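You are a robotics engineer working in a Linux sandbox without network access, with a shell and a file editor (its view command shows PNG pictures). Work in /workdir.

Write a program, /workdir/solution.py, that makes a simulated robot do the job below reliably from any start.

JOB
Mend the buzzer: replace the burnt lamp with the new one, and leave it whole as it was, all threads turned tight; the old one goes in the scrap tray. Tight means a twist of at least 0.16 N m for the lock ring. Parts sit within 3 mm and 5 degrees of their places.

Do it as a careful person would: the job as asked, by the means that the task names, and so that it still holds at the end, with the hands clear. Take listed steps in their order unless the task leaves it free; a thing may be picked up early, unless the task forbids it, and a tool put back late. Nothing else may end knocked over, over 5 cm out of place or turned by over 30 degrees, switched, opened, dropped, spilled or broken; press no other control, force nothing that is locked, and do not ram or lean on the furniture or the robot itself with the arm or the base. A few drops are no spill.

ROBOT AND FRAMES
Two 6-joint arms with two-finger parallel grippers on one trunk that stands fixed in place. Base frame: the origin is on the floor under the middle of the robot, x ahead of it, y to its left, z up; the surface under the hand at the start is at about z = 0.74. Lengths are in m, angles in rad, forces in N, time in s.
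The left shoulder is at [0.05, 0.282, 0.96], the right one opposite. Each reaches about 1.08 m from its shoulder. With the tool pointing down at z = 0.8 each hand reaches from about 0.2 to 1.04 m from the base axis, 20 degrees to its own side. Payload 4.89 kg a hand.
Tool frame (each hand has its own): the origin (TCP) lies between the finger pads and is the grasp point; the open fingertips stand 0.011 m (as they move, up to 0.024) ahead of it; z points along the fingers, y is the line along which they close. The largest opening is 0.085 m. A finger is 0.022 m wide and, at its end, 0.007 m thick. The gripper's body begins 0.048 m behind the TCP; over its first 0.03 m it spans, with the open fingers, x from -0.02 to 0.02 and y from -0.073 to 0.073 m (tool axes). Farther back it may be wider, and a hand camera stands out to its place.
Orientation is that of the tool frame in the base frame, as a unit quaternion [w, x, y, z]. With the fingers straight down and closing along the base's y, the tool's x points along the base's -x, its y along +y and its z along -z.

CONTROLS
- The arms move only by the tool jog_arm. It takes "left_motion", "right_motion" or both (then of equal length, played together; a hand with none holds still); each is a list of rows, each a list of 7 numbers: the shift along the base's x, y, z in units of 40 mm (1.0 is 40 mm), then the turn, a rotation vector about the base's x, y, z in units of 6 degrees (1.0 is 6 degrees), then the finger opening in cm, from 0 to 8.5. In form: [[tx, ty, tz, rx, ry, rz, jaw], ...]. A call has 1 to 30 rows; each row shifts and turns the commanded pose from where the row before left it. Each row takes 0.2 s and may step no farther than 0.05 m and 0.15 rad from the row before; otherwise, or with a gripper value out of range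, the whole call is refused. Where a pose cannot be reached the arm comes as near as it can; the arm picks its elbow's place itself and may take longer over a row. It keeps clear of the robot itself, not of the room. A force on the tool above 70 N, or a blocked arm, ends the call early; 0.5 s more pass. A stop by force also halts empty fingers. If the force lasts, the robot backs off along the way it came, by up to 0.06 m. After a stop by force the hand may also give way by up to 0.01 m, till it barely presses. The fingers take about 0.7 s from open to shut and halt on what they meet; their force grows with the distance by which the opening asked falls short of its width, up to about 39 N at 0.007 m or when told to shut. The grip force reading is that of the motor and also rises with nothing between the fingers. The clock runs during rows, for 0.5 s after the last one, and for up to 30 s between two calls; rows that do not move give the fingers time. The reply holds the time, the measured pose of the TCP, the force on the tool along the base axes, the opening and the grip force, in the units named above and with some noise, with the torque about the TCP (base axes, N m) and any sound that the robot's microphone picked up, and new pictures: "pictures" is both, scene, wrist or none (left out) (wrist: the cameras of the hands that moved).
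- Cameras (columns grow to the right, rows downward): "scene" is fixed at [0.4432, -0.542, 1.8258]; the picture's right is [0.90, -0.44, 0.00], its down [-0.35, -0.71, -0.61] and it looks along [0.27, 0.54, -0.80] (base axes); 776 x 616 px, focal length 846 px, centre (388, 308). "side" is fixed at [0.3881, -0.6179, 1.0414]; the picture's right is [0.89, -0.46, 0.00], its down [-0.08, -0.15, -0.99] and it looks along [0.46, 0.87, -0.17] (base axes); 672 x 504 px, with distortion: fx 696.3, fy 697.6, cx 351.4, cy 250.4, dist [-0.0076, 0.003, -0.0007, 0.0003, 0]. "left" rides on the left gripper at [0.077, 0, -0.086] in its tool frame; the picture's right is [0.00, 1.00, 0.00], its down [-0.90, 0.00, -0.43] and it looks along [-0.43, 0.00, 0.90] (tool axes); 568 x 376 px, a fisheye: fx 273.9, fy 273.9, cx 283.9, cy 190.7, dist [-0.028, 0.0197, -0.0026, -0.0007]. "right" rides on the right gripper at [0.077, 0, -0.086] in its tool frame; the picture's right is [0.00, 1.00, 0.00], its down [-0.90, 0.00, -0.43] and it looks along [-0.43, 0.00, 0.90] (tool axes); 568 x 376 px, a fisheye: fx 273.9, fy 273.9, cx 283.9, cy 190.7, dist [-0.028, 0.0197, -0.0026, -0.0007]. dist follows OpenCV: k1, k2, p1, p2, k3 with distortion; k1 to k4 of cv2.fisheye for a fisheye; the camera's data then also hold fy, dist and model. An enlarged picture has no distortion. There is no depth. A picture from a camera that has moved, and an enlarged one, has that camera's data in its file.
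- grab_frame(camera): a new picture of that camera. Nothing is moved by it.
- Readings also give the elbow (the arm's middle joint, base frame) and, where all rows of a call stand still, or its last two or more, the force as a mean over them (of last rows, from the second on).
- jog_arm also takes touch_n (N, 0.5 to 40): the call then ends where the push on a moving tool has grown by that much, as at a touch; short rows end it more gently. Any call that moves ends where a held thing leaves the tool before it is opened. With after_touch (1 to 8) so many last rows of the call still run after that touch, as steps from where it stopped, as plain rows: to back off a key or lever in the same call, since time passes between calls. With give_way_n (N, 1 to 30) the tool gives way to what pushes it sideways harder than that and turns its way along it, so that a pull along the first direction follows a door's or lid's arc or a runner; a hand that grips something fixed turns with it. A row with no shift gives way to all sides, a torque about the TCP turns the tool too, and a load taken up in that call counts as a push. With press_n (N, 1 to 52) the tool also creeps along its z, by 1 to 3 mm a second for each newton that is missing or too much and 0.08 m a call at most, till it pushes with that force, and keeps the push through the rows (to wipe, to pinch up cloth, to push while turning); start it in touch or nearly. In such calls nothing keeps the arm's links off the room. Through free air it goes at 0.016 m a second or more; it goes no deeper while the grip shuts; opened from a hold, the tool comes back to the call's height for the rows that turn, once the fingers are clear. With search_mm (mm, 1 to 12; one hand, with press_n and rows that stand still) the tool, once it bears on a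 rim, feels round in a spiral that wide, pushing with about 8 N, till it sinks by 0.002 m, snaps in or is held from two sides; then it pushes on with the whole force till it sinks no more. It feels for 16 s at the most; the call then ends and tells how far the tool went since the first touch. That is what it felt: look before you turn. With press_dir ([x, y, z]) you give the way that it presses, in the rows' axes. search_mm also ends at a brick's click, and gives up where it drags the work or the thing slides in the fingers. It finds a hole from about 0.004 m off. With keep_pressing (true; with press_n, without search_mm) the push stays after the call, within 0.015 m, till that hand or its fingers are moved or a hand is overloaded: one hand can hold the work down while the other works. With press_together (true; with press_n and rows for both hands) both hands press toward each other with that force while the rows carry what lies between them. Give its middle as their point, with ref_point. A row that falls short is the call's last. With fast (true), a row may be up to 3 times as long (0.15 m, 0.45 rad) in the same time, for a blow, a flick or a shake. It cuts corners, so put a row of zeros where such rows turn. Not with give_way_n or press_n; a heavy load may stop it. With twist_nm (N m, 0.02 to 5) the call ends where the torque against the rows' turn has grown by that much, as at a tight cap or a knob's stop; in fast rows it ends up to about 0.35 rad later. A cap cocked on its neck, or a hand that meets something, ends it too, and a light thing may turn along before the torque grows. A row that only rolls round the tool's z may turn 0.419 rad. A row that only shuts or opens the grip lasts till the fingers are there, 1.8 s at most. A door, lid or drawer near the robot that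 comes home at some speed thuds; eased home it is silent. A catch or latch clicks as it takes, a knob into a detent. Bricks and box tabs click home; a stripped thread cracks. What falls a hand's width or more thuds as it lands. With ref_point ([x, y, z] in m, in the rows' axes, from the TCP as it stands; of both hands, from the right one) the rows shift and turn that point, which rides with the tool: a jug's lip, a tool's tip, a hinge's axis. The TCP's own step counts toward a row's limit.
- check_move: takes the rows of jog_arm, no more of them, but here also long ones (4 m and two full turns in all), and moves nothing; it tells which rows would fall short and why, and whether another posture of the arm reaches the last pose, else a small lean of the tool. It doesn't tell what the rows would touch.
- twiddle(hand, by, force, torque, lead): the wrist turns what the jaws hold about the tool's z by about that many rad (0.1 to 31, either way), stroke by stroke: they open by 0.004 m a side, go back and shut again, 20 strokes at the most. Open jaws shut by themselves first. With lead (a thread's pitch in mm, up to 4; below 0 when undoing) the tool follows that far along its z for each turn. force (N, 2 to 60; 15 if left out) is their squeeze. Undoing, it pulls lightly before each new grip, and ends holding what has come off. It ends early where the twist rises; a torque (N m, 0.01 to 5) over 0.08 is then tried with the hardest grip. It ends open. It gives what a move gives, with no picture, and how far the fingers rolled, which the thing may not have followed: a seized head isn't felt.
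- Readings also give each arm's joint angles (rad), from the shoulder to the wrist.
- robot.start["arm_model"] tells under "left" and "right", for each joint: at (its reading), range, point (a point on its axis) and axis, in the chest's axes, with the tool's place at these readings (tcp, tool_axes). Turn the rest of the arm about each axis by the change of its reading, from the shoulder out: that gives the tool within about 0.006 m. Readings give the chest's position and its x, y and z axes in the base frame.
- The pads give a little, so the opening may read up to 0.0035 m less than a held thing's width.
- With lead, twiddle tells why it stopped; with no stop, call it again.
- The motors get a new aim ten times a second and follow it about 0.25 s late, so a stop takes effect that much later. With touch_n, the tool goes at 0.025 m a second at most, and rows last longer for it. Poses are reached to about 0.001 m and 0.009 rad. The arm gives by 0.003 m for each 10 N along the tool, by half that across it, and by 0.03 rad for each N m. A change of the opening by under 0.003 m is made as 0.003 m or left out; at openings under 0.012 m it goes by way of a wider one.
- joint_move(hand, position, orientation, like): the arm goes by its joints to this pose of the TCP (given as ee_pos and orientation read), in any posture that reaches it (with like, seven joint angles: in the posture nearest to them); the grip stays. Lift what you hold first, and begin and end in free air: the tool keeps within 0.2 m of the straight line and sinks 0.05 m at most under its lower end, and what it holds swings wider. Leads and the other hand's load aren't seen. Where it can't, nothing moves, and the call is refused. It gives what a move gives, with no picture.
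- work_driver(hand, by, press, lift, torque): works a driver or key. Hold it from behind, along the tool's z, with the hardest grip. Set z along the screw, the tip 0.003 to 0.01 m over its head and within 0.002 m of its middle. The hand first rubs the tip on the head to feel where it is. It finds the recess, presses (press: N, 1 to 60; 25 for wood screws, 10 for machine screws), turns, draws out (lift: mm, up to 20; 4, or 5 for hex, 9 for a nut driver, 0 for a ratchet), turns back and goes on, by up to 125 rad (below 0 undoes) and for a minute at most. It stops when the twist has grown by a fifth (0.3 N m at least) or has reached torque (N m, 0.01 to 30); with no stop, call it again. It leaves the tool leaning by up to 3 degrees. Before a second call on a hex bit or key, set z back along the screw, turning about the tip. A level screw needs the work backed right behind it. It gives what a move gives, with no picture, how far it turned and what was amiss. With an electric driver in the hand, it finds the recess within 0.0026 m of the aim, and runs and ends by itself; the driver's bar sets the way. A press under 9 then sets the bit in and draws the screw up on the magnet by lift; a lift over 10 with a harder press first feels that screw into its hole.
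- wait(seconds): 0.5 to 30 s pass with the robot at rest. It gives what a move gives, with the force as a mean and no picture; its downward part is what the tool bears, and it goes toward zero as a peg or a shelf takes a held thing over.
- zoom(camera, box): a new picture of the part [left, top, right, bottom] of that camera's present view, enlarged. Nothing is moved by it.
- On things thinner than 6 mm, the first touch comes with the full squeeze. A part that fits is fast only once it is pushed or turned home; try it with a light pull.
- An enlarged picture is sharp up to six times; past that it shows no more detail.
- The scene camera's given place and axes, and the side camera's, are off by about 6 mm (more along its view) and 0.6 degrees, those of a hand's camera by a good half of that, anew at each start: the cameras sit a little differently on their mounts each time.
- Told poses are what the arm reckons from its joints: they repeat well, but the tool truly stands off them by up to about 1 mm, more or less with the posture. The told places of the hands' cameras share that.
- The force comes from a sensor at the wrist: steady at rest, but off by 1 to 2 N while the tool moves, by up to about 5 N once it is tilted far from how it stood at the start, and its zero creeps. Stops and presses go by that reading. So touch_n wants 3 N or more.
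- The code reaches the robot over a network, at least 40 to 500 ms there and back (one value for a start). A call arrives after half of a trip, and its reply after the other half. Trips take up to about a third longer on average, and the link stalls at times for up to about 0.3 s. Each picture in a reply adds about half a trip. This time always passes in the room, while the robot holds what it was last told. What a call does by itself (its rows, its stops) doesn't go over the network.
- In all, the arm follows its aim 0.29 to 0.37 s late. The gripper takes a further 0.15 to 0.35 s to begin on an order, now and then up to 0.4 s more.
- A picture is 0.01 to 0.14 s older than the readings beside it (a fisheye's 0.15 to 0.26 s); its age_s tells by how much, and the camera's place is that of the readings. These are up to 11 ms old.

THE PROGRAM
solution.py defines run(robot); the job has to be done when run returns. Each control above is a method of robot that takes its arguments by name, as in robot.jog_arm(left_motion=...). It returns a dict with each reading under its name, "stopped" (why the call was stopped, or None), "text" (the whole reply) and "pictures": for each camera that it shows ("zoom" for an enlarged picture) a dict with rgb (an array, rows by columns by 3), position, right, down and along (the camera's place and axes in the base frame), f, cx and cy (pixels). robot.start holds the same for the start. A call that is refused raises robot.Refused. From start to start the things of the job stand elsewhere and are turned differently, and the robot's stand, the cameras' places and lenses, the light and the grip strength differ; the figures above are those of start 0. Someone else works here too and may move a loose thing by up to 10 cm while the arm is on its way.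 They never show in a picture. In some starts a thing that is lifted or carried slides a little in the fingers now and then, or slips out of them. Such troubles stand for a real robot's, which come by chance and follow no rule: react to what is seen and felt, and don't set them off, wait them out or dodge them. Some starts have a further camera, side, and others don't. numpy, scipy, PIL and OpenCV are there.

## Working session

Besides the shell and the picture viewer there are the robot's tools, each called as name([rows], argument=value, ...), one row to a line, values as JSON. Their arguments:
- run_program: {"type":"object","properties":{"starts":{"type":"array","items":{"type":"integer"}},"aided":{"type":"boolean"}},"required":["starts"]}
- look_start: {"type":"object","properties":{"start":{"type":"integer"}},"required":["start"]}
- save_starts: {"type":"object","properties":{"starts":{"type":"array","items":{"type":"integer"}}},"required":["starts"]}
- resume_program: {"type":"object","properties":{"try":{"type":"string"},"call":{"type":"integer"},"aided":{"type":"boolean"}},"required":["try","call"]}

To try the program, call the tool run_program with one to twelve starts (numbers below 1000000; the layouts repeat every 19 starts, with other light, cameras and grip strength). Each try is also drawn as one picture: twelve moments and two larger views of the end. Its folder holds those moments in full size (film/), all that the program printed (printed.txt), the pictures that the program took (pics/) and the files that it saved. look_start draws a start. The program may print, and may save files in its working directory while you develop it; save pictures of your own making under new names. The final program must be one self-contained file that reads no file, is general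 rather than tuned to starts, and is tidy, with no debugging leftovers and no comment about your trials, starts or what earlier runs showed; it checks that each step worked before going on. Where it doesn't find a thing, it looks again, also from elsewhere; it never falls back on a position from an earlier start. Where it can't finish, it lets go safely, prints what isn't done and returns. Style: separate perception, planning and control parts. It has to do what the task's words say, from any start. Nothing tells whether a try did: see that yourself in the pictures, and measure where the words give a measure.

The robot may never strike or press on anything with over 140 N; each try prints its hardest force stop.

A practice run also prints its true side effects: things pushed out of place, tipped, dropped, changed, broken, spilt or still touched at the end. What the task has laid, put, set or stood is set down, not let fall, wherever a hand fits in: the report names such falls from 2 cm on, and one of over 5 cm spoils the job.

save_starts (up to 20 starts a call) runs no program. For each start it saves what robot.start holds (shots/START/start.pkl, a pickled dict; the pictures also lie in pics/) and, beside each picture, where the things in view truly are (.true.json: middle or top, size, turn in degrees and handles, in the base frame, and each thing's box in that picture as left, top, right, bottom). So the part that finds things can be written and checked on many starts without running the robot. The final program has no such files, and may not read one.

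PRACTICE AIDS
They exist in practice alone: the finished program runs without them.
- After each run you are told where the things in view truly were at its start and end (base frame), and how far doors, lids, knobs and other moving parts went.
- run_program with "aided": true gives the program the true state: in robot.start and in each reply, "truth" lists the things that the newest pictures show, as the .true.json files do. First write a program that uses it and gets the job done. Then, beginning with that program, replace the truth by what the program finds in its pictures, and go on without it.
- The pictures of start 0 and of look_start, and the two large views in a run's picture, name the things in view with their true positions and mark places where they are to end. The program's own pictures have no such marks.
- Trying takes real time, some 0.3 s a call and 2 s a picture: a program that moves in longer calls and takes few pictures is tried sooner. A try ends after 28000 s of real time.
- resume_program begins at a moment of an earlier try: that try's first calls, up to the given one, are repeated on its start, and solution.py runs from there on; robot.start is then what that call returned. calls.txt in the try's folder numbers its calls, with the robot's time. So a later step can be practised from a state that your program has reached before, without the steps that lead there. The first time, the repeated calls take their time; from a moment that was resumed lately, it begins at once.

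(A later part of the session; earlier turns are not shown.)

```bash
cd /workdir; for i in 6 7 8; do echo "=== e$i"; cat dev/e$i.py; done; cat dev/mont.py
```

```text
=== e6
def run(robot):
    h=H(robot,'right');L=H(robot,'left')
    c=np.array([0.785,0,0])
    b=np.radians(45);bl=np.radians(30)
    RH=Rx(b)@Rz(np.pi/2)@DOWN
    RL=Rx(-bl)@Rz(-np.pi/2)@DOWN
    h.go([0.785,-0.03,0.88],Rz(np.pi/2)@DOWN,jaw=6.6,tag='turn')
    tip=np.array([0.785,-0.003,0.78])
    p=tip-RH@np.array([0.011,0,0.018])
    h.go(p+[0,0,0.06],RH,tag='lean')
    h.go(p+[0,0,0.008],RH,tag='near')
    h.go(p+[0,0,-0.008],RH,step=0.002,touch_n=5,tag='touch')
    h.rows([[0]*6+[h.jaw]]*8,tag='press',press_n=30,press_dir=[0,0,-1],keep_pressing=True)
    ptruth(snap(robot,'side','hold',[280,220,520,420]),['buzzer base'])
    snap(robot,'right','hold_w')
    g=np.array([0.785,0,0.810])-RL@np.array([0,0,0.014])
    L.last=h.last
    L.go(g-RL[:,2]*0.08,RL,jaw=3.0,tag='Lpre')
    snap(robot,'left','pre_w')
    L.go(g,RL,step=0.01,touch_n=6,tag='Lin')
    h.show('h',L.last)
    snap(robot,'scene','both',[300,250,560,460])
    L.grip(0)
    snap(robot,'left','grip_w')
    for k in range(14):
        r=L.rows([[0,0,0.002/0.04,0,0,0,0]]+[[0]*7]*2,tag='pull')
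        print('      right F',r['right_force'],r['right_ee_pos'])
        if abs(r['left_force'][2])>45:break
    ptruth(snap(robot,'scene','pulled',[300,250,560,460]),['burnt lamp','buzzer base'])
    snap(robot,'left','pulled_w')
    snap(robot,'right','pulled_r',[224,170,344,290])
=== e7
def run(robot):
    h=H(robot,'right');L=H(robot,'left');L.jaw=0;h.jaw=6.6
    RL=L.R
    L.by([0,0.04,0.03],tag='away')
    h.last=L.last
    h.by([0,-0.02,0.08],tag='hup')
    h.go([0.7,-0.2,0.9],Rz(np.pi/2)@DOWN,jaw=3.0,tag='hup')
    L.last=h.last
    R2=Rx(np.radians(25))@Rz(-np.pi/2)@DOWN
    L.go([0.75,0.24,0.83],R2,tag='tray')
    L.go([0.75,0.24,0.78],R2,tag='tray')
    L.go([0.75,0.24,0.75],R2,step=0.002,touch_n=3,tag='tray')
    ptruth(snap(robot,'side','intray',[240,270,360,380]),['burnt lamp'])
    L.grip(3.0)
    L.by([0,0,0.1])
    ptruth(snap(robot,'left','intray2'),['burnt lamp'])
    L.go([0.6,0.3,0.95],DOWN)
    h.last=L.last
    r=snap(robot,'right','x');n=truth(r)['new lamp']
    c=np.array(n['centre']);yaw=np.radians(n['yaw']);u=np.array([np.cos(yaw),np.sin(yaw),0])
    # tool x = head direction
    R=Rz(yaw)@DOWN
    g=c-u*0.005
    h.go([g[0],g[1],0.83],R,jaw=3.0,tag='overlamp')
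    snap(robot,'right','lamp_z',[234,150,334,230])
    h.go([g[0],g[1],0.775],R,tag='dn')
    h.go([g[0],g[1],0.755],R,step=0.002,touch_n=4,tag='touch')
    h.by([0,0,0.001])
    h.grip(0)
    h.by([0,0,0.03])
    ptruth(snap(robot,'right','lamp_held',[224,200,344,320]),['new lamp'])
    h.go([0.85,-0.13,0.82],R)
    Rs=Rz(-np.pi/2)@DOWN
    h.go([0.58,-0.25,0.82],Rs,tag='stage')
    h.go([0.58,-0.25,0.772],Rs,tag='stage')
    h.go([0.58,-0.25,0.755],Rs,step=0.002,touch_n=4,tag='touch')
    h.grip(2.4)
    ptruth(snap(robot,'right','staged',[224,200,344,320]),['new lamp'])
    h.by([0,0,0.05])
    robot.wait(seconds=3)
    ptruth(snap(robot,'right','staged2'),['new lamp'])
=== e8
def run(robot):
    h=H(robot,'right');L=H(robot,'left')
    c=np.array([0.581,-0.255,0.7475]);u=np.array([0,-1.,0])
    R=Rx(-np.pi/4)@Rz(np.pi/2)@DOWN
    h.go([0.58,-0.25,0.85],Rz(0)@DOWN,jaw=3.0)
    h.go([0.58,-0.25,0.85],Rz(np.pi/2)@DOWN)
    g=c+u*(0.0125-0.01825-0.0094)+[0,0,0.0165]
    h.go(g+[0,0,0.05],R,tag='pre')
    zoomat(robot,'right','pre',c)
    h.go(g+[0,0,0.01],R,tag='pre')
    h.go(g-[0,0,0.006],R,step=0.002,touch_n=4,tag='touch')
    h.by([0,0,0.0007])
    h.grip(0)
    tcp=h.p;Rg=h.R
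    lam=Rg.T@(c-tcp);print('lamp in tool',lam)
    h.by([0,0,0.03])
    ptruth(snap(robot,'right','held',[224,180,344,300]),['new lamp'])
    h.go([0.62,-0.2,0.86],R)
    RI=Rx(np.pi/4)@Rz(np.pi/2)@DOWN
    s=np.array([0.785,0,0.796])
    p=s+[0,0,0.01825+0.008]-RI@lam
    h.go(p+[0,0,0.03],RI,tag='over')
    h.go(p,RI,tag='over')
    ptruth(snap(robot,'right','over',[224,180,344,300]),['new lamp'])
    L.last=h.last
    L.go([0.69,0.08,0.87],Rz(-0.7)@DOWN,jaw=8.5,tag='look')
    snap(robot,'left','look')
    zoomat(robot,'left','lookz',s+[0,0,0.015],30)
    zoomat(robot,'scene','scn',s+[0,0,0.015],40)
    h.last=L.last
    for k in range(10):
        r=h.rows([[0,0,-0.002/0.04,0,0,0,0]]+[[0]*7]*2,tag='in')
        if abs(r['right_force'][2])>35:break
    ptruth(zoomat(robot,'left','in',s+[0,0,0.015],30),['new lamp'])
import sys,glob,os
from PIL import Image,ImageDraw
# usage: mont.py out cols width dir name...
out,cols,w,d=sys.argv[1],int(sys.argv[2]),int(sys.argv[3]),sys.argv[4]
fs=[]
for n in sys.argv[5:]:
    g=sorted(glob.glob(os.path.join(d,n if n.endswith(('.png','.jpg')) else n+'.png')))
    fs+=g
ims=[Image.open(f).convert('RGB') for f in fs]
ims=[im.resize((w,int(im.size[1]*w/im.size[0])),Image.LANCZOS) for im in ims]
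h=max(im.size[1] for im in ims)
M=Image.new('RGB',(cols*w,h*((len(ims)+cols-1)//cols)))
for j,(f,im) in enumerate(zip(fs,ims)):
    ImageDraw.Draw(im).text((3,3),os.path.basename(f)[:-4],fill=(255,255,0))
    M.paste(im,((j%cols)*w,(j//cols)*h))
M.save(out)
```

View /workdir/start0/pics/000_scene.png

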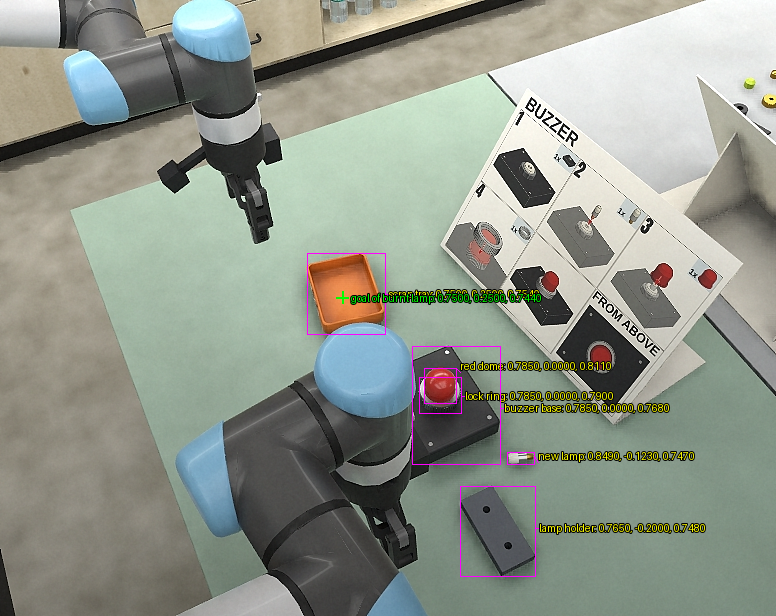

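```bash
cd /workdir; for i in 9 10 13 14; do echo "=== e$i"; cat dev/e$i.py; done; python3 - <<'E'
import json,glob
for i in range(19):
    T={}
    for f in glob.glob(f'shots/{i}/pics/*.true.json'):
        d=json.load(open(f))
        d=d if isinstance(d,list) else d.get('things',d)
        for t in d: T[t['name']]=t
    print(i,len(glob.glob(f'shots/{i}/pics/*.png')),' | '.join(f"{n[:10]} {T[n]['centre'][0]:.3f},{T[n]['centre'][1]:.3f},{T[n].get('yaw')}" for n in ('buzzer base','new lamp','lamp holder','scrap tray') if n in T), [ (n,T[n]['centre'][:2],T[n].get('yaw')) for n in T if 'leaf' in n or 'sheet' in n or 'instr' in n])
print(T.keys())
print(T['new lamp'])
E
```

```text
=== e9
def run(robot):
    h=H(robot,'right');L=H(robot,'left')
    h.by([0,0,0.003])
    h.grip(3.0)
    ptruth(snap(robot,'left','rel'),['new lamp'])
    h.by([0,-0.03,0.05])
    L.last=h.last;L.go([0.6,0.3,0.95],DOWN);h.last=L.last
    h.go([0.785,0,0.88],DOWN,jaw=0)
    h.go([0.785,0,0.853],DOWN)
    h.go([0.785,0,0.84],DOWN,step=0.002,touch_n=4,tag='touch')
    for k in range(9):
        r=h.rows([[0,0,-0.002/0.04,0,0,0,0]]+[[0]*7]*2,tag='push')
        if abs(r['right_force'][2])>40:break
    ptruth(snap(robot,'side','pressed',[380,300,450,380]),['new lamp'])
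    h.go([0.785,0,0.88],DOWN)
    h.go([0.619,0.07,0.88],DOWN,jaw=6.5)
    h.go([0.619,0.07,0.773],DOWN)
    h.grip(3.5)
    h.go([0.619,0.07,0.865],DOWN)
    h.go([0.785,0.0015,0.865],DOWN)
    h.go([0.785,0.0015,0.835],DOWN)
    h.go([0.785,0.0015,0.81],DOWN,step=0.002,touch_n=5,tag='dome')
    h.grip(6.5)
    ptruth(snap(robot,'side','domeon',[380,300,450,380]),['red dome'])
    h.go([0.785,0,0.88],DOWN)
    h.go([0.619,-0.05,0.88],DOWN,jaw=8.0)
    h.go([0.619,-0.05,0.764],DOWN)
    h.grip(0)
    h.go([0.619,-0.05,0.865],DOWN)
    h.go([0.785,0,0.865],DOWN)
    h.go([0.785,0,0.80],DOWN,step=0.002,touch_n=5,tag='ring')
    ptruth(snap(robot,'side','ringon',[380,300,450,380]),['lock ring'])
    for k in range(4):
        h.rows([[0,0,-0.0001/0.04,0,0,-3,0]]*8+[[0]*7]*2,tag='turn',twist_nm=0.15,press_n=4)
        ptruth(snap(robot,'right','x'),['lock ring'])
        w=h.R
        h.grip(7.2)
        h.rows([[0,0,0,0,0,3,7.2]]*8,tag='back')
        h.grip(0)
=== e10
def run(robot):
    h=H(robot,'right')
    for k in range(5):
        h.grip(7.2)
        h.go([0.785,0,0.805],DOWN,tag='back',astep=0.14)
        h.grip(0)
        r=h.rows([[0,0,-0.0001/0.04,0,0,-3,0]]*8,tag='turn',twist_nm=0.09)
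        ptruth(snap(robot,'right','x'),['lock ring'])
        if r['stopped']:break
    for k in range(16):
        r=h.rows([[0,0,0,0,0,-0.4,0]]+[[0]*7]*3,tag='t')
        if k%4==3: ptruth(snap(robot,'right','x'),['lock ring','buzzer base'])
    print(r['text'])
=== e13
def run(robot):
    h=H(robot,'right');L=H(robot,'left')
    def tr(r):
        t=truth(r);print('      ring',t['lock ring']['yaw'],t['lock ring']['centre'],'base',t['buzzer base']['yaw'],t['buzzer base']['centre'])
    h.grip(7.4)
    h.go([0.785,0,0.805],Rz(np.radians(135))@DOWN)
    L.last=h.last
    RH=Rx(-np.radians(45))@Rz(-np.pi/2)@DOWN
    p=np.array([0.785,0.064,0.78])-RH@np.array([0.011,0,0.013])
    L.go([0.7,0.3,0.9],Rz(-np.pi/2)@DOWN,jaw=8.0)
    L.go(p+[0,0.06,0.05],RH);L.go(p+[0,0,0.008],RH,step=0.02)
    L.go(p-[0,0,0.008],RH,step=0.002,touch_n=5,tag='touch')
    L.rows([[0]*6+[L.jaw]]*8,tag='press',press_n=20,press_dir=[0,0,-1],keep_pressing=True)
    snap(robot,'side','hold',[280,220,520,420])
    h.last=L.last
    h.grip(5.7);tr(h.last)
    for k in range(4):
        r=h.rows([[0,0,0,0,0,-0.25,h.jaw]]*30,tag='slow',twist_nm=0.08);tr(r)
        if r['stopped']:break
    for k in range(10):
        r=h.rows([[0,0,0,0,0,-0.05,h.jaw]]*2+[[0]*6+[h.jaw]]*2,tag='step');tr(r)
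        if r['right_torque'][2]>0.33:break
    for k in range(3): r=robot.wait(seconds=0.5);print('      rest',r['right_torque'],r['left_force'])
    h.grip(7.0);h.grip(5.7)
    for k in range(14):
        r=h.rows([[0,0,0,0,0,0.05,h.jaw]]*2+[[0]*6+[h.jaw]]*2,tag='undo');tr(r)
=== e14
def run(robot):
    h=H(robot,'right');L=H(robot,'left');L.jaw=8.0;h.jaw=5.7
    def tr(r):
        t=truth(r);print('      ring',t['lock ring']['yaw'],t['lock ring']['centre'],'base',t['buzzer base']['yaw'],t['buzzer base']['centre'])
    for tq in (0.16,0.22,0.3,0.4):
        h.grip(7.2);h.go([0.785,0,0.805],Rz(np.radians(90))@DOWN)
        r=h.tw(by=0.6,force=25,torque=tq,lead=2);print('      STOP',r['stopped']);tr(r)
    h.grip(7.2);h.go([0.785,0,0.805],Rz(np.radians(90))@DOWN)
    h.grip(0)
    for k in range(22):
        r=h.rows([[0,0,0,0,0,-0.1,h.jaw]]*2+[[0]*6+[h.jaw]]*2,tag='step');tr(r)
0 4 buzzer bas 0.785,0.000,-90.0 | new lamp 0.849,-0.123,-22.0 | lamp holde 0.765,-0.200,-90.0 | scrap tray 0.750,0.250,-101.0 []
1 4 buzzer bas 0.735,-0.050,-90.0 | new lamp 0.842,-0.113,-164.0 | lamp holde 0.715,-0.250,-90.0 | scrap tray 0.744,0.149,-63.0 []
2 4 buzzer bas 0.735,0.000,-90.0 | new lamp 0.618,0.058,51.0 | lamp holde 0.715,-0.200,-90.0 | scrap tray 0.744,0.198,-104.0 []
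3 4 buzzer bas 0.735,0.000,-90.0 | new lamp 0.761,-0.264,1.0 | lamp holde 0.715,-0.200,-90.0 | scrap tray 0.625,0.206,-70.0 [('leaflet', [0.96, -0.128], -79.0)]
4 4 buzzer bas 0.785,0.000,-90.0 | new lamp 0.874,-0.011,82.0 | lamp holde 0.765,-0.200,-90.0 | scrap tray 0.829,0.174,-96.0 []
5 4 buzzer bas 0.735,-0.050,-90.0 | new lamp 0.600,-0.086,76.0 | lamp holde 0.715,-0.250,-90.0 | scrap tray 0.635,0.165,-68.0 []
6 4 buzzer bas 0.785,-0.050,-90.0 | new lamp 0.885,-0.184,-127.0 | lamp holde 0.765,-0.250,-90.0 []
7 4 new lamp 0.688,-0.057,-11.0 | lamp holde 0.765,-0.150,-90.0 | scrap tray 0.783,0.301,-118.0 []
8 4 buzzer bas 0.785,0.050,-90.0 | new lamp 0.579,-0.147,92.0 | lamp holde 0.765,-0.150,-90.0 | scrap tray 0.820,0.274,-62.0 [('leaflet', [1.035, 0.168], -95.0)]
9 4 buzzer bas 0.785,-0.050,-90.0 | new lamp 0.617,-0.141,-126.0 | lamp holde 0.664,-0.161,-87.0 | scrap tray 0.707,0.191,-60.0 []
10 4 buzzer bas 0.735,0.050,-90.0 | new lamp 0.643,-0.110,-101.0 | lamp holde 0.602,-0.048,-81.0 | scrap tray 0.649,0.229,-118.0 []
11 4 buzzer bas 0.785,0.050,-90.0 | new lamp 0.809,-0.262,-91.0 | lamp holde 0.765,-0.150,-90.0 | scrap tray 0.786,0.264,-100.0 [('leaflet', [0.978, 0.07], -89.0)]
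12 4 buzzer bas 0.785,-0.100,-90.0 | new lamp 0.648,-0.179,-149.0 | lamp holde 0.765,-0.300,-90.0 | scrap tray 0.841,0.066,-93.0 []
13 4 buzzer bas 0.735,0.000,-90.0 | new lamp 0.864,-0.057,100.0 | lamp holde 0.715,-0.200,-90.0 | scrap tray 0.757,0.172,-102.0 []
14 4 buzzer bas 0.735,0.000,-90.0 | new lamp 0.853,-0.212,-89.0 | lamp holde 0.715,-0.200,-90.0 | scrap tray 0.811,0.243,-103.0 []
15 4 buzzer bas 0.735,0.000,-90.0 | new lamp 0.600,-0.201,92.0 | lamp holde 0.715,-0.200,-90.0 | scrap tray 0.729,0.229,-113.0 []
16 4 buzzer bas 0.785,0.050,-90.0 | new lamp 0.827,-0.250,90.0 | lamp holde 0.765,-0.150,-90.0 | scrap tray 0.807,0.249,-105.0 []
17 4 new lamp 0.826,-0.211,147.0 | lamp holde 0.765,-0.250,-90.0 | scrap tray 0.715,0.178,-87.0 []
18 4 buzzer bas 0.735,-0.050,-90.0 | new lamp 0.575,-0.214,173.0 | lamp holde 0.617,-0.243,-84.0 | scrap tray 0.765,0.156,-122.0 []
dict_keys(['red dome', 'new lamp', 'lock ring', 'buzz scrap', 'lamp holder', 'scrap tray', 'buzzer base'])
{'name': 'new lamp', 'centre': [0.575, -0.214, 0.747], 'size': [0.015, 0.015, 0.036], 'yaw': 173.0, 'tilt': 90, 'foot_top_z': [0.739, 0.756], 'box': [63, 159, 79, 169]}
```

```bash
cd /workdir; python3 - <<'E'
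from PIL import Image,ImageDraw
import glob
W=400
ims=[]
for i in range(19):
    im=Image.open(glob.glob(f'shots/{i}/pics/*scene.png')[0]).convert('RGB');im=im.resize((W,int(im.size[1]*W/im.size[0])));ImageDraw.Draw(im).text((3,3),str(i),fill=(255,255,0));ims.append(im)
h=max(i.size[1] for i in ims)
M=Image.new('RGB',(W*5,h*4))
for j,im in enumerate(ims):M.paste(im,((j%5)*W,(j//5)*h))
M.save('tmp/a.png')
E
```

```text
(no output)
```

View /workdir/tmp/a.png

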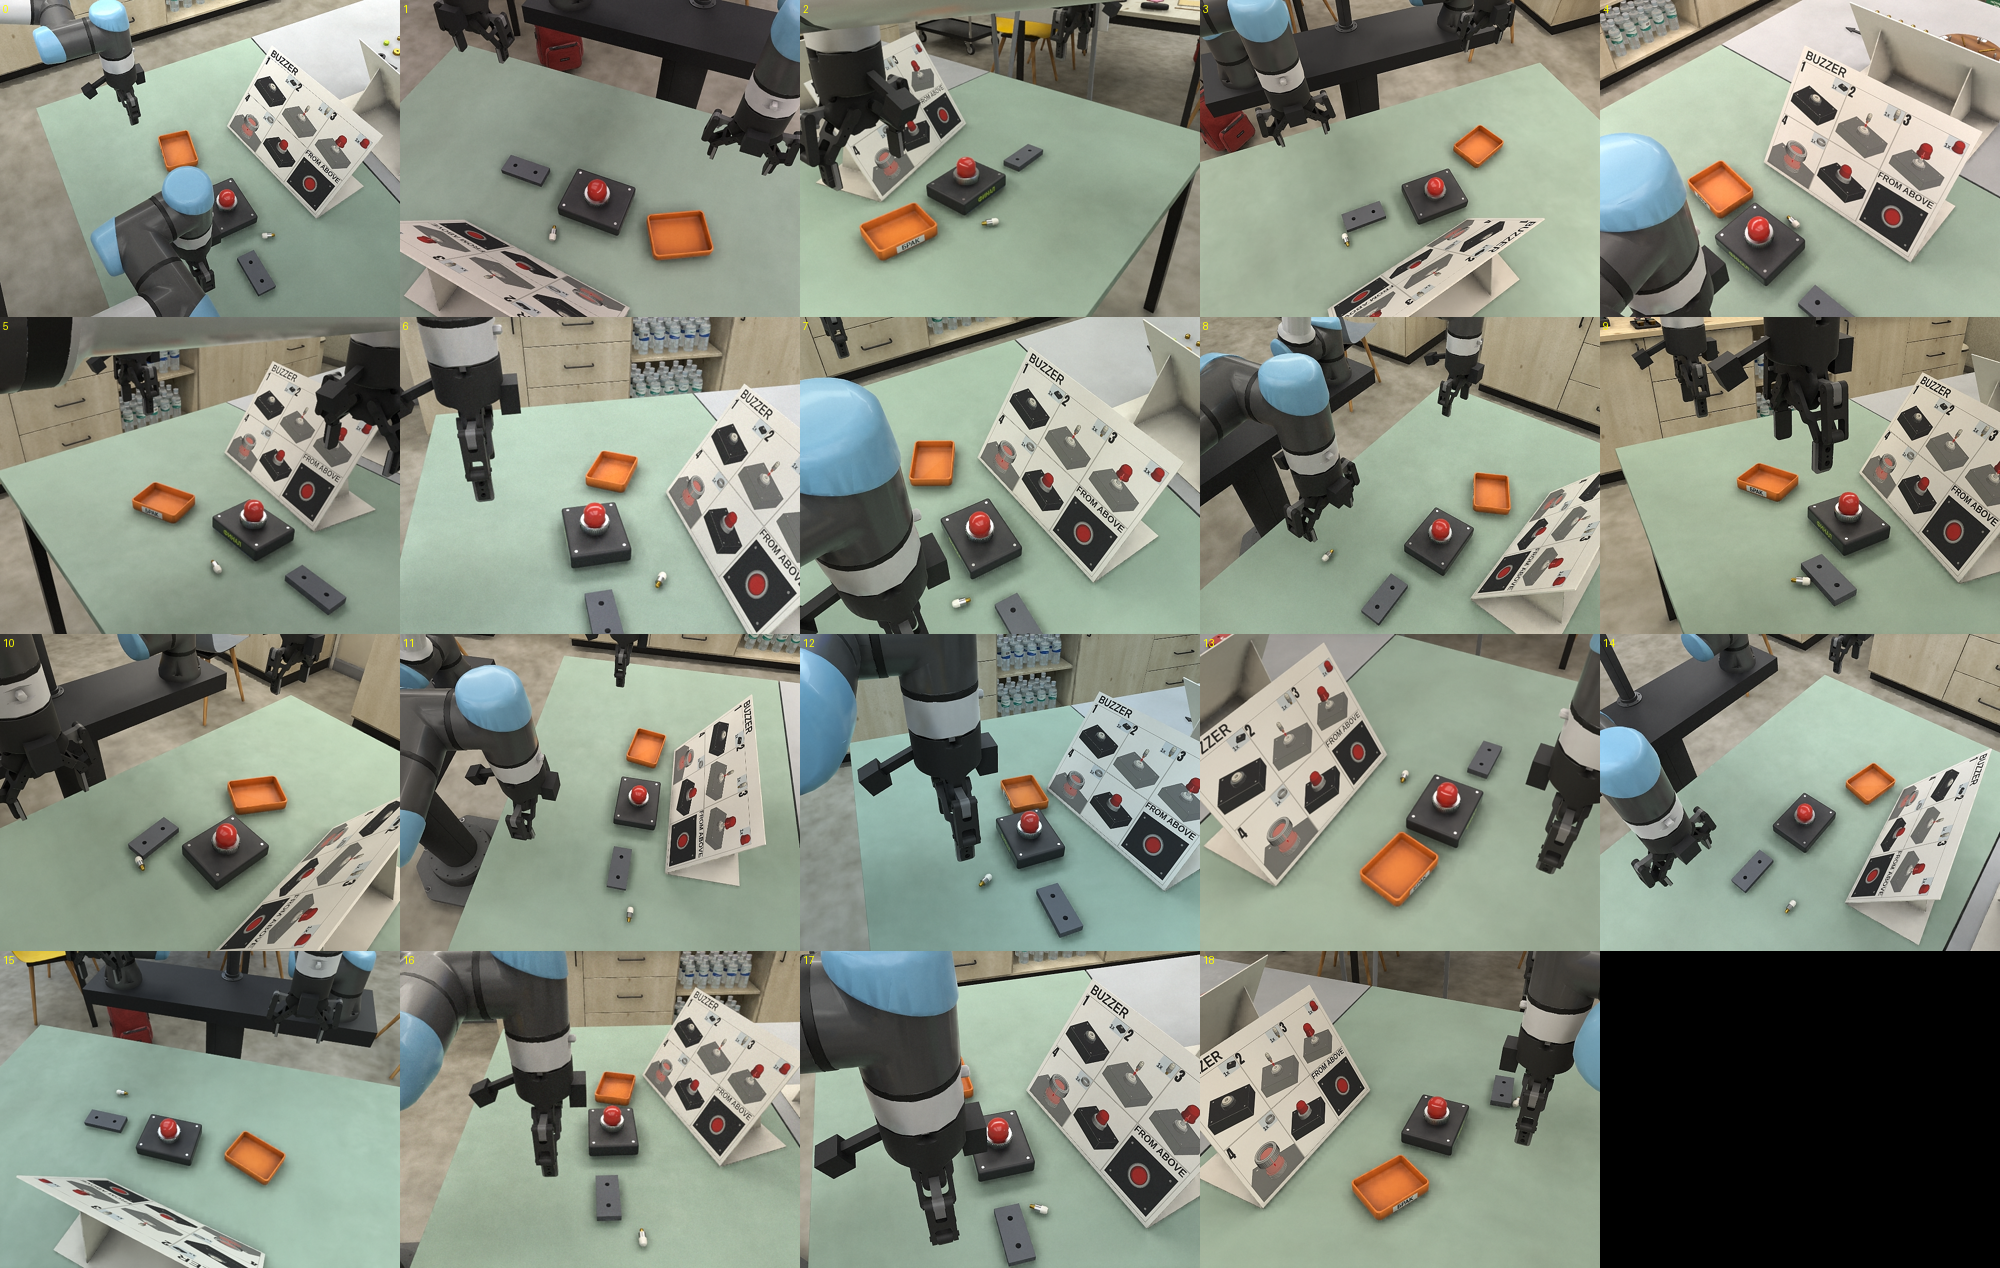

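```bash
cd /workdir; python3 - <<'E'
from PIL import Image,ImageDraw
import glob
W=500
ims=[]
for i in (0,1,4,9,12,18):
  for c in ('left','right'):
    im=Image.open(glob.glob(f'shots/{i}/pics/*{c}.png')[0]).convert('RGB');im=im.resize((W,int(im.size[1]*W/im.size[0])));ImageDraw.Draw(im).text((3,3),str(i)+c,fill=(255,255,0));ims.append(im)
h=max(i.size[1] for i in ims)
M=Image.new('RGB',(W*4,h*3))
for j,im in enumerate(ims):M.paste(im,((j%4)*W,(j//4)*h))
M.save('tmp/a.png')
import pickle,numpy as np
for i in range(19):
    s=pickle.load(open(f'shots/{i}/start.pkl','rb'))
    print(i,s['left_ee_pos'],s['left_orientation'],s['right_ee_pos'],s['right_orientation'],s['chest position'],list(s['pictures']))
print(s['arm_model'])
print({k:v for k,v in s['pictures']['left'].items() if k!='rgb'})
E
```

```text
0 [0.6191, 0.2454, 1.0098] [0.0, 0.0, 1.0, 0.0] [0.5847, -0.2092, 0.9995] [0.0, 0.001, 1.0, 0.0] [-0.0001, 0.0001, 0.96] ['scene', 'right', 'left', 'side']
1 [0.689, 0.2014, 0.9987] [0.0, -0.001, 1.0, 0.0] [0.6618, -0.3207, 1.0577] [0.0, -0.001, 1.0, 0.001] [0.0001, 0.0001, 0.96] ['scene', 'right', 'left', 'side']
2 [0.5696, 0.353, 1.0624] [0.0, -0.002, 1.0, 0.0] [0.6163, -0.2257, 1.0505] [0.0, 0.0, 1.0, 0.0] [-0.0001, -0.0001, 0.9601] ['scene', 'right', 'left', 'side']
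3 [0.519, 0.2111, 1.0546] [-0.001, 0.0, 1.0, 0.0] [0.6255, -0.2776, 1.0281] [0.0, -0.001, 1.0, 0.0] [0.0, -0.0, 0.9599] ['scene', 'right', 'left', 'side']
4 [0.5802, 0.2201, 1.0321] [0.0, 0.0, 1.0, 0.0] [0.5336, -0.1706, 1.0355] [0.001, -0.001, 1.0, -0.001] [0.0001, -0.0001, 0.9601] ['scene', 'right', 'left', 'side']
5 [0.5912, 0.178, 1.0257] [0.0, 0.0, 1.0, -0.001] [0.6538, -0.3199, 1.0991] [-0.001, -0.001, 1.0, 0.001] [0.0001, -0.0002, 0.96] ['scene', 'right', 'left', 'side']
6 [0.5157, 0.2215, 1.0672] [0.0, 0.0, 1.0, -0.001] [0.6134, -0.2295, 1.0608] [-0.001, 0.001, 1.0, 0.0] [-0.0, 0.0, 0.96] ['scene', 'right', 'left', 'side']
7 [0.6647, 0.4221, 1.0626] [0.0, 0.0, 1.0, 0.0] [0.5767, -0.2076, 1.0912] [0.0, 0.001, 1.0, 0.0] [-0.0001, 0.0, 0.9601] ['scene', 'right', 'left', 'side']
8 [0.6646, 0.2906, 0.9915] [0.0, 0.0, 1.0, 0.0] [0.6752, -0.1778, 1.0206] [0.0, 0.0, 1.0, 0.0] [0.0001, -0.0001, 0.9599] ['scene', 'right', 'left', 'side']
9 [0.5388, 0.1537, 1.0117] [0.0, 0.0, 1.0, 0.0] [0.5546, -0.2494, 1.0976] [-0.001, -0.001, 1.0, -0.001] [0.0001, -0.0001, 0.9601] ['scene', 'right', 'left', 'side']
10 [0.6048, 0.341, 1.006] [0.0, 0.0, 1.0, 0.0] [0.6702, -0.2323, 1.0426] [0.0, 0.0, 1.0, 0.0] [-0.0, -0.0001, 0.9602] ['scene', 'right', 'left', 'side']
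11 [0.6929, 0.2755, 1.0335] [0.0, 0.0, 1.0, 0.0] [0.598, -0.1771, 1.0587] [0.001, -0.001, 1.0, 0.001] [-0.0, 0.0, 0.9601] ['scene', 'right', 'left', 'side']
12 [0.6073, 0.2079, 1.0323] [-0.001, 0.0, 1.0, 0.001] [0.5643, -0.3397, 1.077] [0.0, -0.001, 1.0, 0.0] [0.0002, -0.0001, 0.9603] ['scene', 'right', 'left', 'side']
13 [0.5208, 0.207, 1.0508] [0.0, 0.001, 1.0, 0.0] [0.5366, -0.1609, 1.0814] [0.0, 0.0, 1.0, 0.0] [-0.0001, 0.0, 0.96] ['scene', 'right', 'left', 'side']
14 [0.6178, 0.338, 1.0564] [0.0, -0.001, 1.0, -0.001] [0.7074, -0.3242, 1.0131] [-0.001, 0.001, 1.0, 0.002] [0.0, -0.0001, 0.9601] ['scene', 'right', 'left', 'side']
15 [0.573, 0.2655, 1.0387] [-0.001, 0.0, 1.0, 0.0] [0.5088, -0.235, 1.0751] [0.001, -0.001, 1.0, 0.0] [-0.0001, 0.0001, 0.9601] ['scene', 'right', 'left', 'side']
16 [0.5155, 0.2209, 1.0609] [0.001, 0.0, 1.0, 0.0] [0.6771, -0.2641, 1.006] [0.0, 0.0, 1.0, 0.0] [0.0001, -0.0, 0.9602] ['scene', 'right', 'left', 'side']
17 [0.5173, 0.2153, 1.0399] [0.0, 0.0, 1.0, 0.0] [0.6415, -0.3456, 1.0898] [0.0, 0.0, 1.0, 0.0] [0.0, -0.0, 0.9599] ['scene', 'right', 'left', 'side']
18 [0.5367, 0.1618, 1.0225] [0.0, 0.0, 1.0, 0.0] [0.5979, -0.2314, 1.055] [0.0, 0.0, 1.0, 0.0] [0.0001, 0.0001, 0.96] ['scene', 'right', 'left', 'side']
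{'left': {'at': [0.24644, 0.12095, 0.00017, 1.75423, 1.87588, 1.5701, 0.24644], 'range': [[-2.96706, 2.96706], [-1.65806, 1.95477], [0.0, 0.0], [0.03491, 2.86234], [-1.15192, 4.76475], [-2.96706, 2.96706], [-3.05433, 3.05433]], 'point': [[0.06, 0.42, 0.0], [0.0263, 0.2862, 0.0], [0.0263, 0.2862, 0.0], [0.108, 0.4007, 0.4219], [0.4707, 0.3095, 0.3044], [0.4397, 0.1863, 0.3044], [0.5367, 0.1618, 0.2045]], 'axis': [[0.0, 0.0, -1.0], [0.244, 0.9698, 0.0], [0.0, 0.0, 0.0], [0.244, 0.9698, 0.0], [-0.244, -0.9698, 0.0], [0.9698, -0.244, 0.0008], [-0.0006, 0.0008, 1.0]], 'slides': [False, False, False, False, False, False, False], 'tcp': [0.5368, 0.1617, 0.0625], 'tool_axes': [[-1.0, 0.0, -0.0006], [0.0, 1.0, -0.0008], [0.0006, -0.0008, -1.0]]}, 'right': {'at': [0.09966, 0.1672, 0.0, 1.6146, 1.78163, 1.57045, 0.10018], 'range': [[-2.96706, 2.96706], [-1.65806, 1.95477], [0.0, 0.0], [0.03491, 2.86234], [-1.15192, 4.76475], [-2.96706, 2.96706], [-3.05433, 3.05433]], 'point': [[0.06, -0.42, 0.0], [0.0463, -0.2827, 0.0], [0.0463, -0.2827, 0.0], [0.1297, -0.406, 0.4191], [0.5111, -0.3679, 0.337], [0.4984, -0.2415, 0.337], [0.5979, -0.2315, 0.237]], 'axis': [[0.0, 0.0, 1.0], [-0.0994, 0.995, 0.0], [0.0, 0.0, 0.0], [-0.0994, 0.995, 0.0], [0.0994, -0.995, 0.0], [-0.995, -0.0994, 0.0001], [-0.0001, 0.0003, -1.0]], 'slides': [False, False, False, False, False, False, False], 'tcp': [0.5979, -0.2315, 0.0949], 'tool_axes': [[-1.0, 0.0006, 0.0001], [0.0006, 1.0, 0.0003], [-0.0001, 0.0003, -1.0]]}}
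{'position': array([0.461 , 0.1611, 1.1091]), 'right': array([0.0012, 1.    , 0.0011]), 'down': array([ 0.9032, -0.0015,  0.4293]), 'along': array([ 4.293e-01,  5.000e-04, -9.032e-01]), 'f': 273.9, 'cx': 283.9, 'cy': 190.7, 'fy': 273.9, 'dist': array([-0.028 ,  0.0197, -0.0026, -0.0007]), 'model': 'fisheye', 'age_s': 0.186}
```

View /workdir/tmp/a.png

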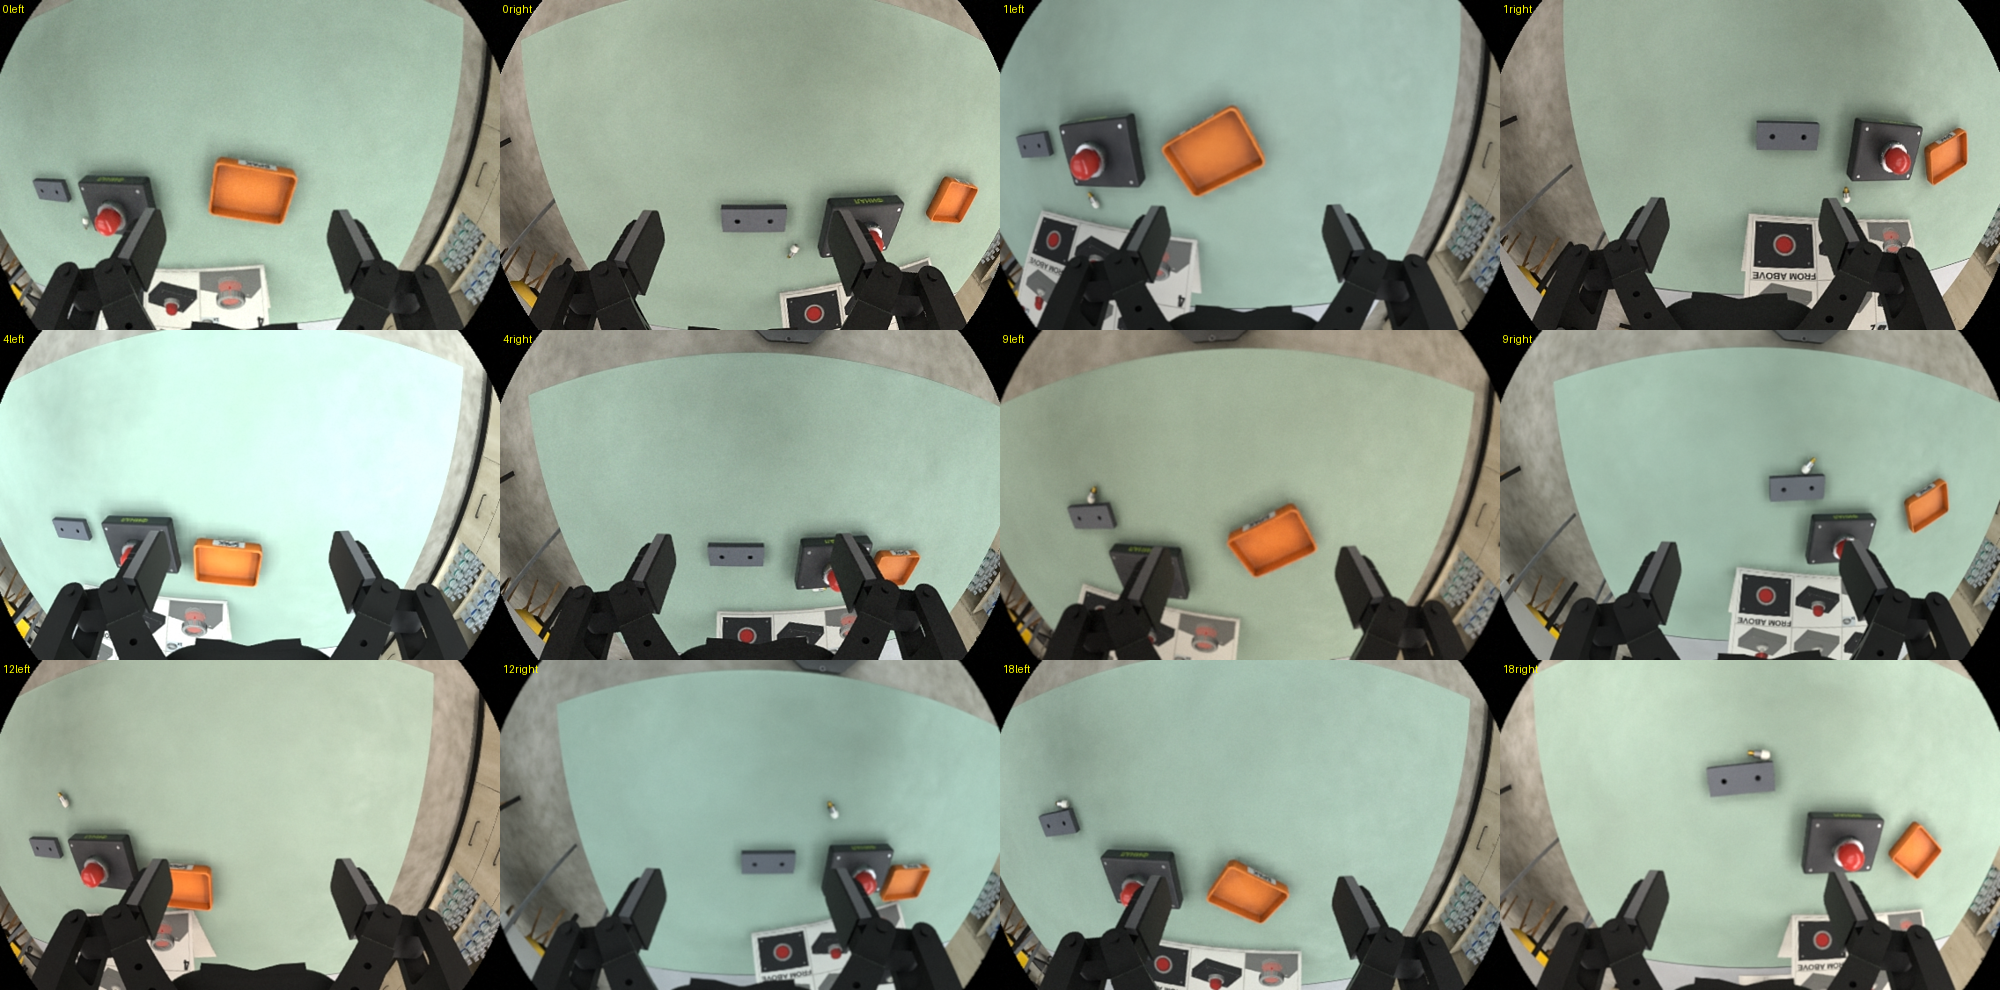

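```bash
cd /workdir; ls runs/010_start0 runs/010_start0/pics | head -60; f=$(ls runs/010_start0/pics/*.json | head -1); cat $f; echo; cat runs/010_start0/calls.txt | tail -5 | cut -c1-300; du -sh runs; df -h /workdir | tail -1
```

```text
runs/010_start0:
calls.txt
film
film.png
held.pkl
held.png
in.pkl
in.png
look.pkl
look.png
lookz.pkl
lookz.png
over.pkl
over.png
pics
pre.pkl
pre.png
printed.txt
scn.pkl
scn.png
solution.py

runs/010_start0/pics:
125_right.json
125_right.png
126_zoom.json
126_zoom.png
132_zoom.json
132_zoom.png
137_zoom.json
137_zoom.png
139_left.json
139_left.png
140_left.json
140_left.png
141_zoom.json
141_zoom.png
142_scene.json
142_scene.png
143_zoom.json
143_zoom.png
154_left.json
154_left.png
155_zoom.json
155_zoom.png
{"position": [0.5816, -0.2336, 0.9287], "right": [-1.0, 0.0041, -0.0022], "down": [0.0045, 0.9437, -0.3305], "along": [0.0008, -0.3306, -0.9437], "f": 273.9, "cx": 283.9, "cy": 190.7, "fy": 273.9, "dist": [-0.028, 0.0197, -0.0026, -0.0007], "model": "fisheye", "age_s": 0.245}
124 286.5 s jog_arm
125 287.9 s jog_arm
126 289.2 s jog_arm
127 289.3 s grab_frame
128 289.5 s zoom
171M	runs
/dev/vda        252G  1.7G   80G   2% /
```

```bash
cd /workdir; grep -h "tw {" runs/00[2-6]*/printed.txt | cut -c1-700 | head; grep -h "pull" runs/008_start0/printed.txt | cut -c1-300 | head -20
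```

```text
[tw {'by': -1.0, 'force': 40, 'lead': -2}] t=15.3 p=[0.7853, -0.0002, 0.8057] rv=[-0.1  0.  57.4] F=[0.0, 0.4, 0.2] T=[-0.07, -0.01, 0.0] w=0.0735 g=0.1 q7=-0.637 stop=None ['fingers rolled: -0.995', 'strokes: 1']
[tw {'by': -12.0, 'force': 40, 'lead': -2}] t=84.9 p=[0.785, -0.0006, 0.8102] rv=[-0.1 -0.7 24.2] F=[-0.1, 0.4, 0.0] T=[-0.06, -0.01, 0.0] w=0.0735 g=0.0 q7=-0.059 stop=None ['fingers rolled: -12.008', 'strokes: 6']
[tw {'by': -3.0, 'force': 30, 'lead': -2}] t=109.3 p=[0.7849, -0.0002, 0.8116] rv=[-0.5 -1.1 76.5] F=[-0.3, -0.1, -0.1] T=[0.02, -0.05, 0.0] w=0.0735 g=0.1 q7=-0.97 stop=None ['fingers rolled: -3.002', 'strokes: 3']
[tw {'by': -3.0, 'force': 30, 'lead': -2}] t=128.7 p=[0.7846, -0.0004, 0.8179] rv=[ -1.   -1.6 128.6] F=[-0.2, 0.0, -0.4] T=[0.0, -0.03, -0.02] w=0.0597 g=38.3 q7=-1.881 stop=it has come off its thread and is still held ['fingers rolled: -3.002', 'strokes: 3', 'stopped: it has come off its thread and is still held']
[pull] t=189.3 p=[0.7852, 0.0077, 0.8228] rv=[-23.4 -23.4 -87.7] F=[-0.8, 2.6, -3.2] T=[0.12, 0.08, -0.09] w=0.0148 g=38.6 q7=-1.328 stop=None []
[pull] t=190.6 p=[0.7852, 0.0076, 0.8229] rv=[-23.4 -23.4 -87.7] F=[-0.1, 2.6, -8.0] T=[0.18, 0.02, -0.07] w=0.0148 g=39.4 q7=-1.328 stop=None []
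[pull] t=192.0 p=[0.7852, 0.0076, 0.8229] rv=[-23.4 -23.2 -87.5] F=[0.3, 3.2, -11.9] T=[0.19, -0.01, -0.05] w=0.0148 g=39.2 q7=-1.326 stop=None []
[pull] t=193.5 p=[0.7854, 0.0071, 0.8307] rv=[-23.5 -23.6 -87.7] F=[1.0, -0.1, 0.9] T=[0.11, 0.12, -0.13] w=0.0148 g=38.8 q7=-1.328 stop=None ['heard: pop']
[pull] t=194.9 p=[0.7853, 0.0074, 0.8321] rv=[-23.5 -23.6 -87.7] F=[0.9, 0.4, 0.7] T=[0.02, 0.12, -0.11] w=0.0148 g=39.1 q7=-1.328 stop=None []
[pull] t=197.1 p=[0.7853, 0.0063, 0.8342] rv=[-23.5 -23.6 -87.7] F=[0.7, 0.4, 0.7] T=[0.02, 0.1, -0.11] w=0.0148 g=38.8 q7=-1.326 stop=None []
[pull] t=198.5 p=[0.7859, 0.0057, 0.8357] rv=[-23.5 -23.6 -87.7] F=[0.8, 0.2, -0.1] T=[-0.01, 0.12, -0.11] w=0.0148 g=39.0 q7=-1.326 stop=None []
[pull] t=199.8 p=[0.7857, 0.0061, 0.8376] rv=[-23.4 -23.6 -87.6] F=[0.8, -0.1, -0.1] T=[0.03, 0.11, -0.13] w=0.0148 g=38.4 q7=-1.326 stop=None []
[pull] t=201.2 p=[0.7857, 0.0066, 0.84] rv=[-23.5 -23.6 -87.7] F=[0.1, 0.2, 0.3] T=[0.02, 0.03, -0.06] w=0.0148 g=38.8 q7=-1.326 stop=None []
[pull] t=202.6 p=[0.7855, 0.0062, 0.8419] rv=[-23.5 -23.6 -87.7] F=[0.4, -0.2, 0.6] T=[0.1, 0.08, -0.09] w=0.0148 g=38.7 q7=-1.326 stop=None []
[pull] t=203.9 p=[0.7851, 0.0062, 0.8435] rv=[-23.5 -23.6 -87.7] F=[0.3, 0.5, 0.5] T=[0.0, 0.04, -0.08] w=0.0148 g=39.2 q7=-1.326 stop=None []
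[pull] t=205.3 p=[0.7857, 0.0059, 0.8459] rv=[-23.5 -23.6 -87.7] F=[-0.2, 0.0, 0.1] T=[0.01, -0.01, -0.05] w=0.0148 g=38.7 q7=-1.326 stop=None []
[pull] t=206.7 p=[0.7859, 0.0067, 0.8477] rv=[-23.4 -23.6 -87.6] F=[0.3, -0.7, 0.3] T=[0.13, 0.04, -0.08] w=0.0148 g=38.8 q7=-1.326 stop=None []
[pull] t=208.1 p=[0.7853, 0.0064, 0.8497] rv=[-23.5 -23.6 -87.7] F=[0.4, -0.9, 0.5] T=[0.17, 0.05, -0.1] w=0.0148 g=38.5 q7=-1.326 stop=None []
```

```bash
cd /workdir; ls runs/*/*.png | grep -v film | tr '\n' ' '; python3 dev/mont.py tmp/a.png 4 480 runs '010_start0/pre' '010_start0/held' '010_start0/over' '010_start0/lookz' '009_start0/lamp_z' '009_start0/staged' '008_start0/pulled_w' '008_start0/pre_w'
```

```text
runs/002_start0/c1.png runs/002_start0/c2.png runs/002_start0/c3.png runs/002_start0/c4.png runs/002_start0/card.png runs/002_start0/dome.png runs/002_start0/hold.png runs/002_start0/lamp.png runs/003_start0/above.png runs/003_start0/above_z.png runs/003_start0/open.png runs/003_start0/shut.png runs/003_start0/shut_w.png runs/003_start0/tw1.png runs/003_start0/tw2.png runs/004_start0/lift.png runs/004_start0/lift_w.png runs/004_start0/tw0.png runs/004_start0/tw1.png runs/005_start0/dome_bare.png runs/005_start0/dome_held.png runs/005_start0/old.png runs/005_start0/old_w.png runs/005_start0/old_wz.png runs/005_start0/ring_down.png runs/005_start0/ring_held.png runs/006_start0/g.png runs/006_start0/g_w.png runs/006_start0/p.png runs/007_start0/tw0.png runs/007_start0/tw1.png runs/007_start0/tw2.png runs/007_start0/tw3.png runs/007_start0/tw4.png runs/008_start0/both.png runs/008_start0/grip_w.png runs/008_start0/hold.png runs/008_start0/hold_w.png runs/008_start0/pre_w.png runs/008_start0/pulled.png runs/008_start0/pulled_r.png runs/008_start0/pulled_w.png runs/009_start0/intray.png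 runs/009_start0/intray2.png runs/009_start0/lamp_held.png runs/009_start0/lamp_z.png runs/009_start0/staged.png runs/009_start0/staged2.png runs/009_start0/x.png runs/010_start0/held.png runs/010_start0/in.png runs/010_start0/look.png runs/010_start0/lookz.png runs/010_start0/over.png runs/010_start0/pre.png runs/010_start0/scn.png runs/011_start0/domeon.png runs/011_start0/pressed.png runs/011_start0/rel.png runs/011_start0/ringon.png runs/011_start0/x.png runs/012_start0/x.png runs/013_start0/x.png runs/015_start0/hold.png 
```

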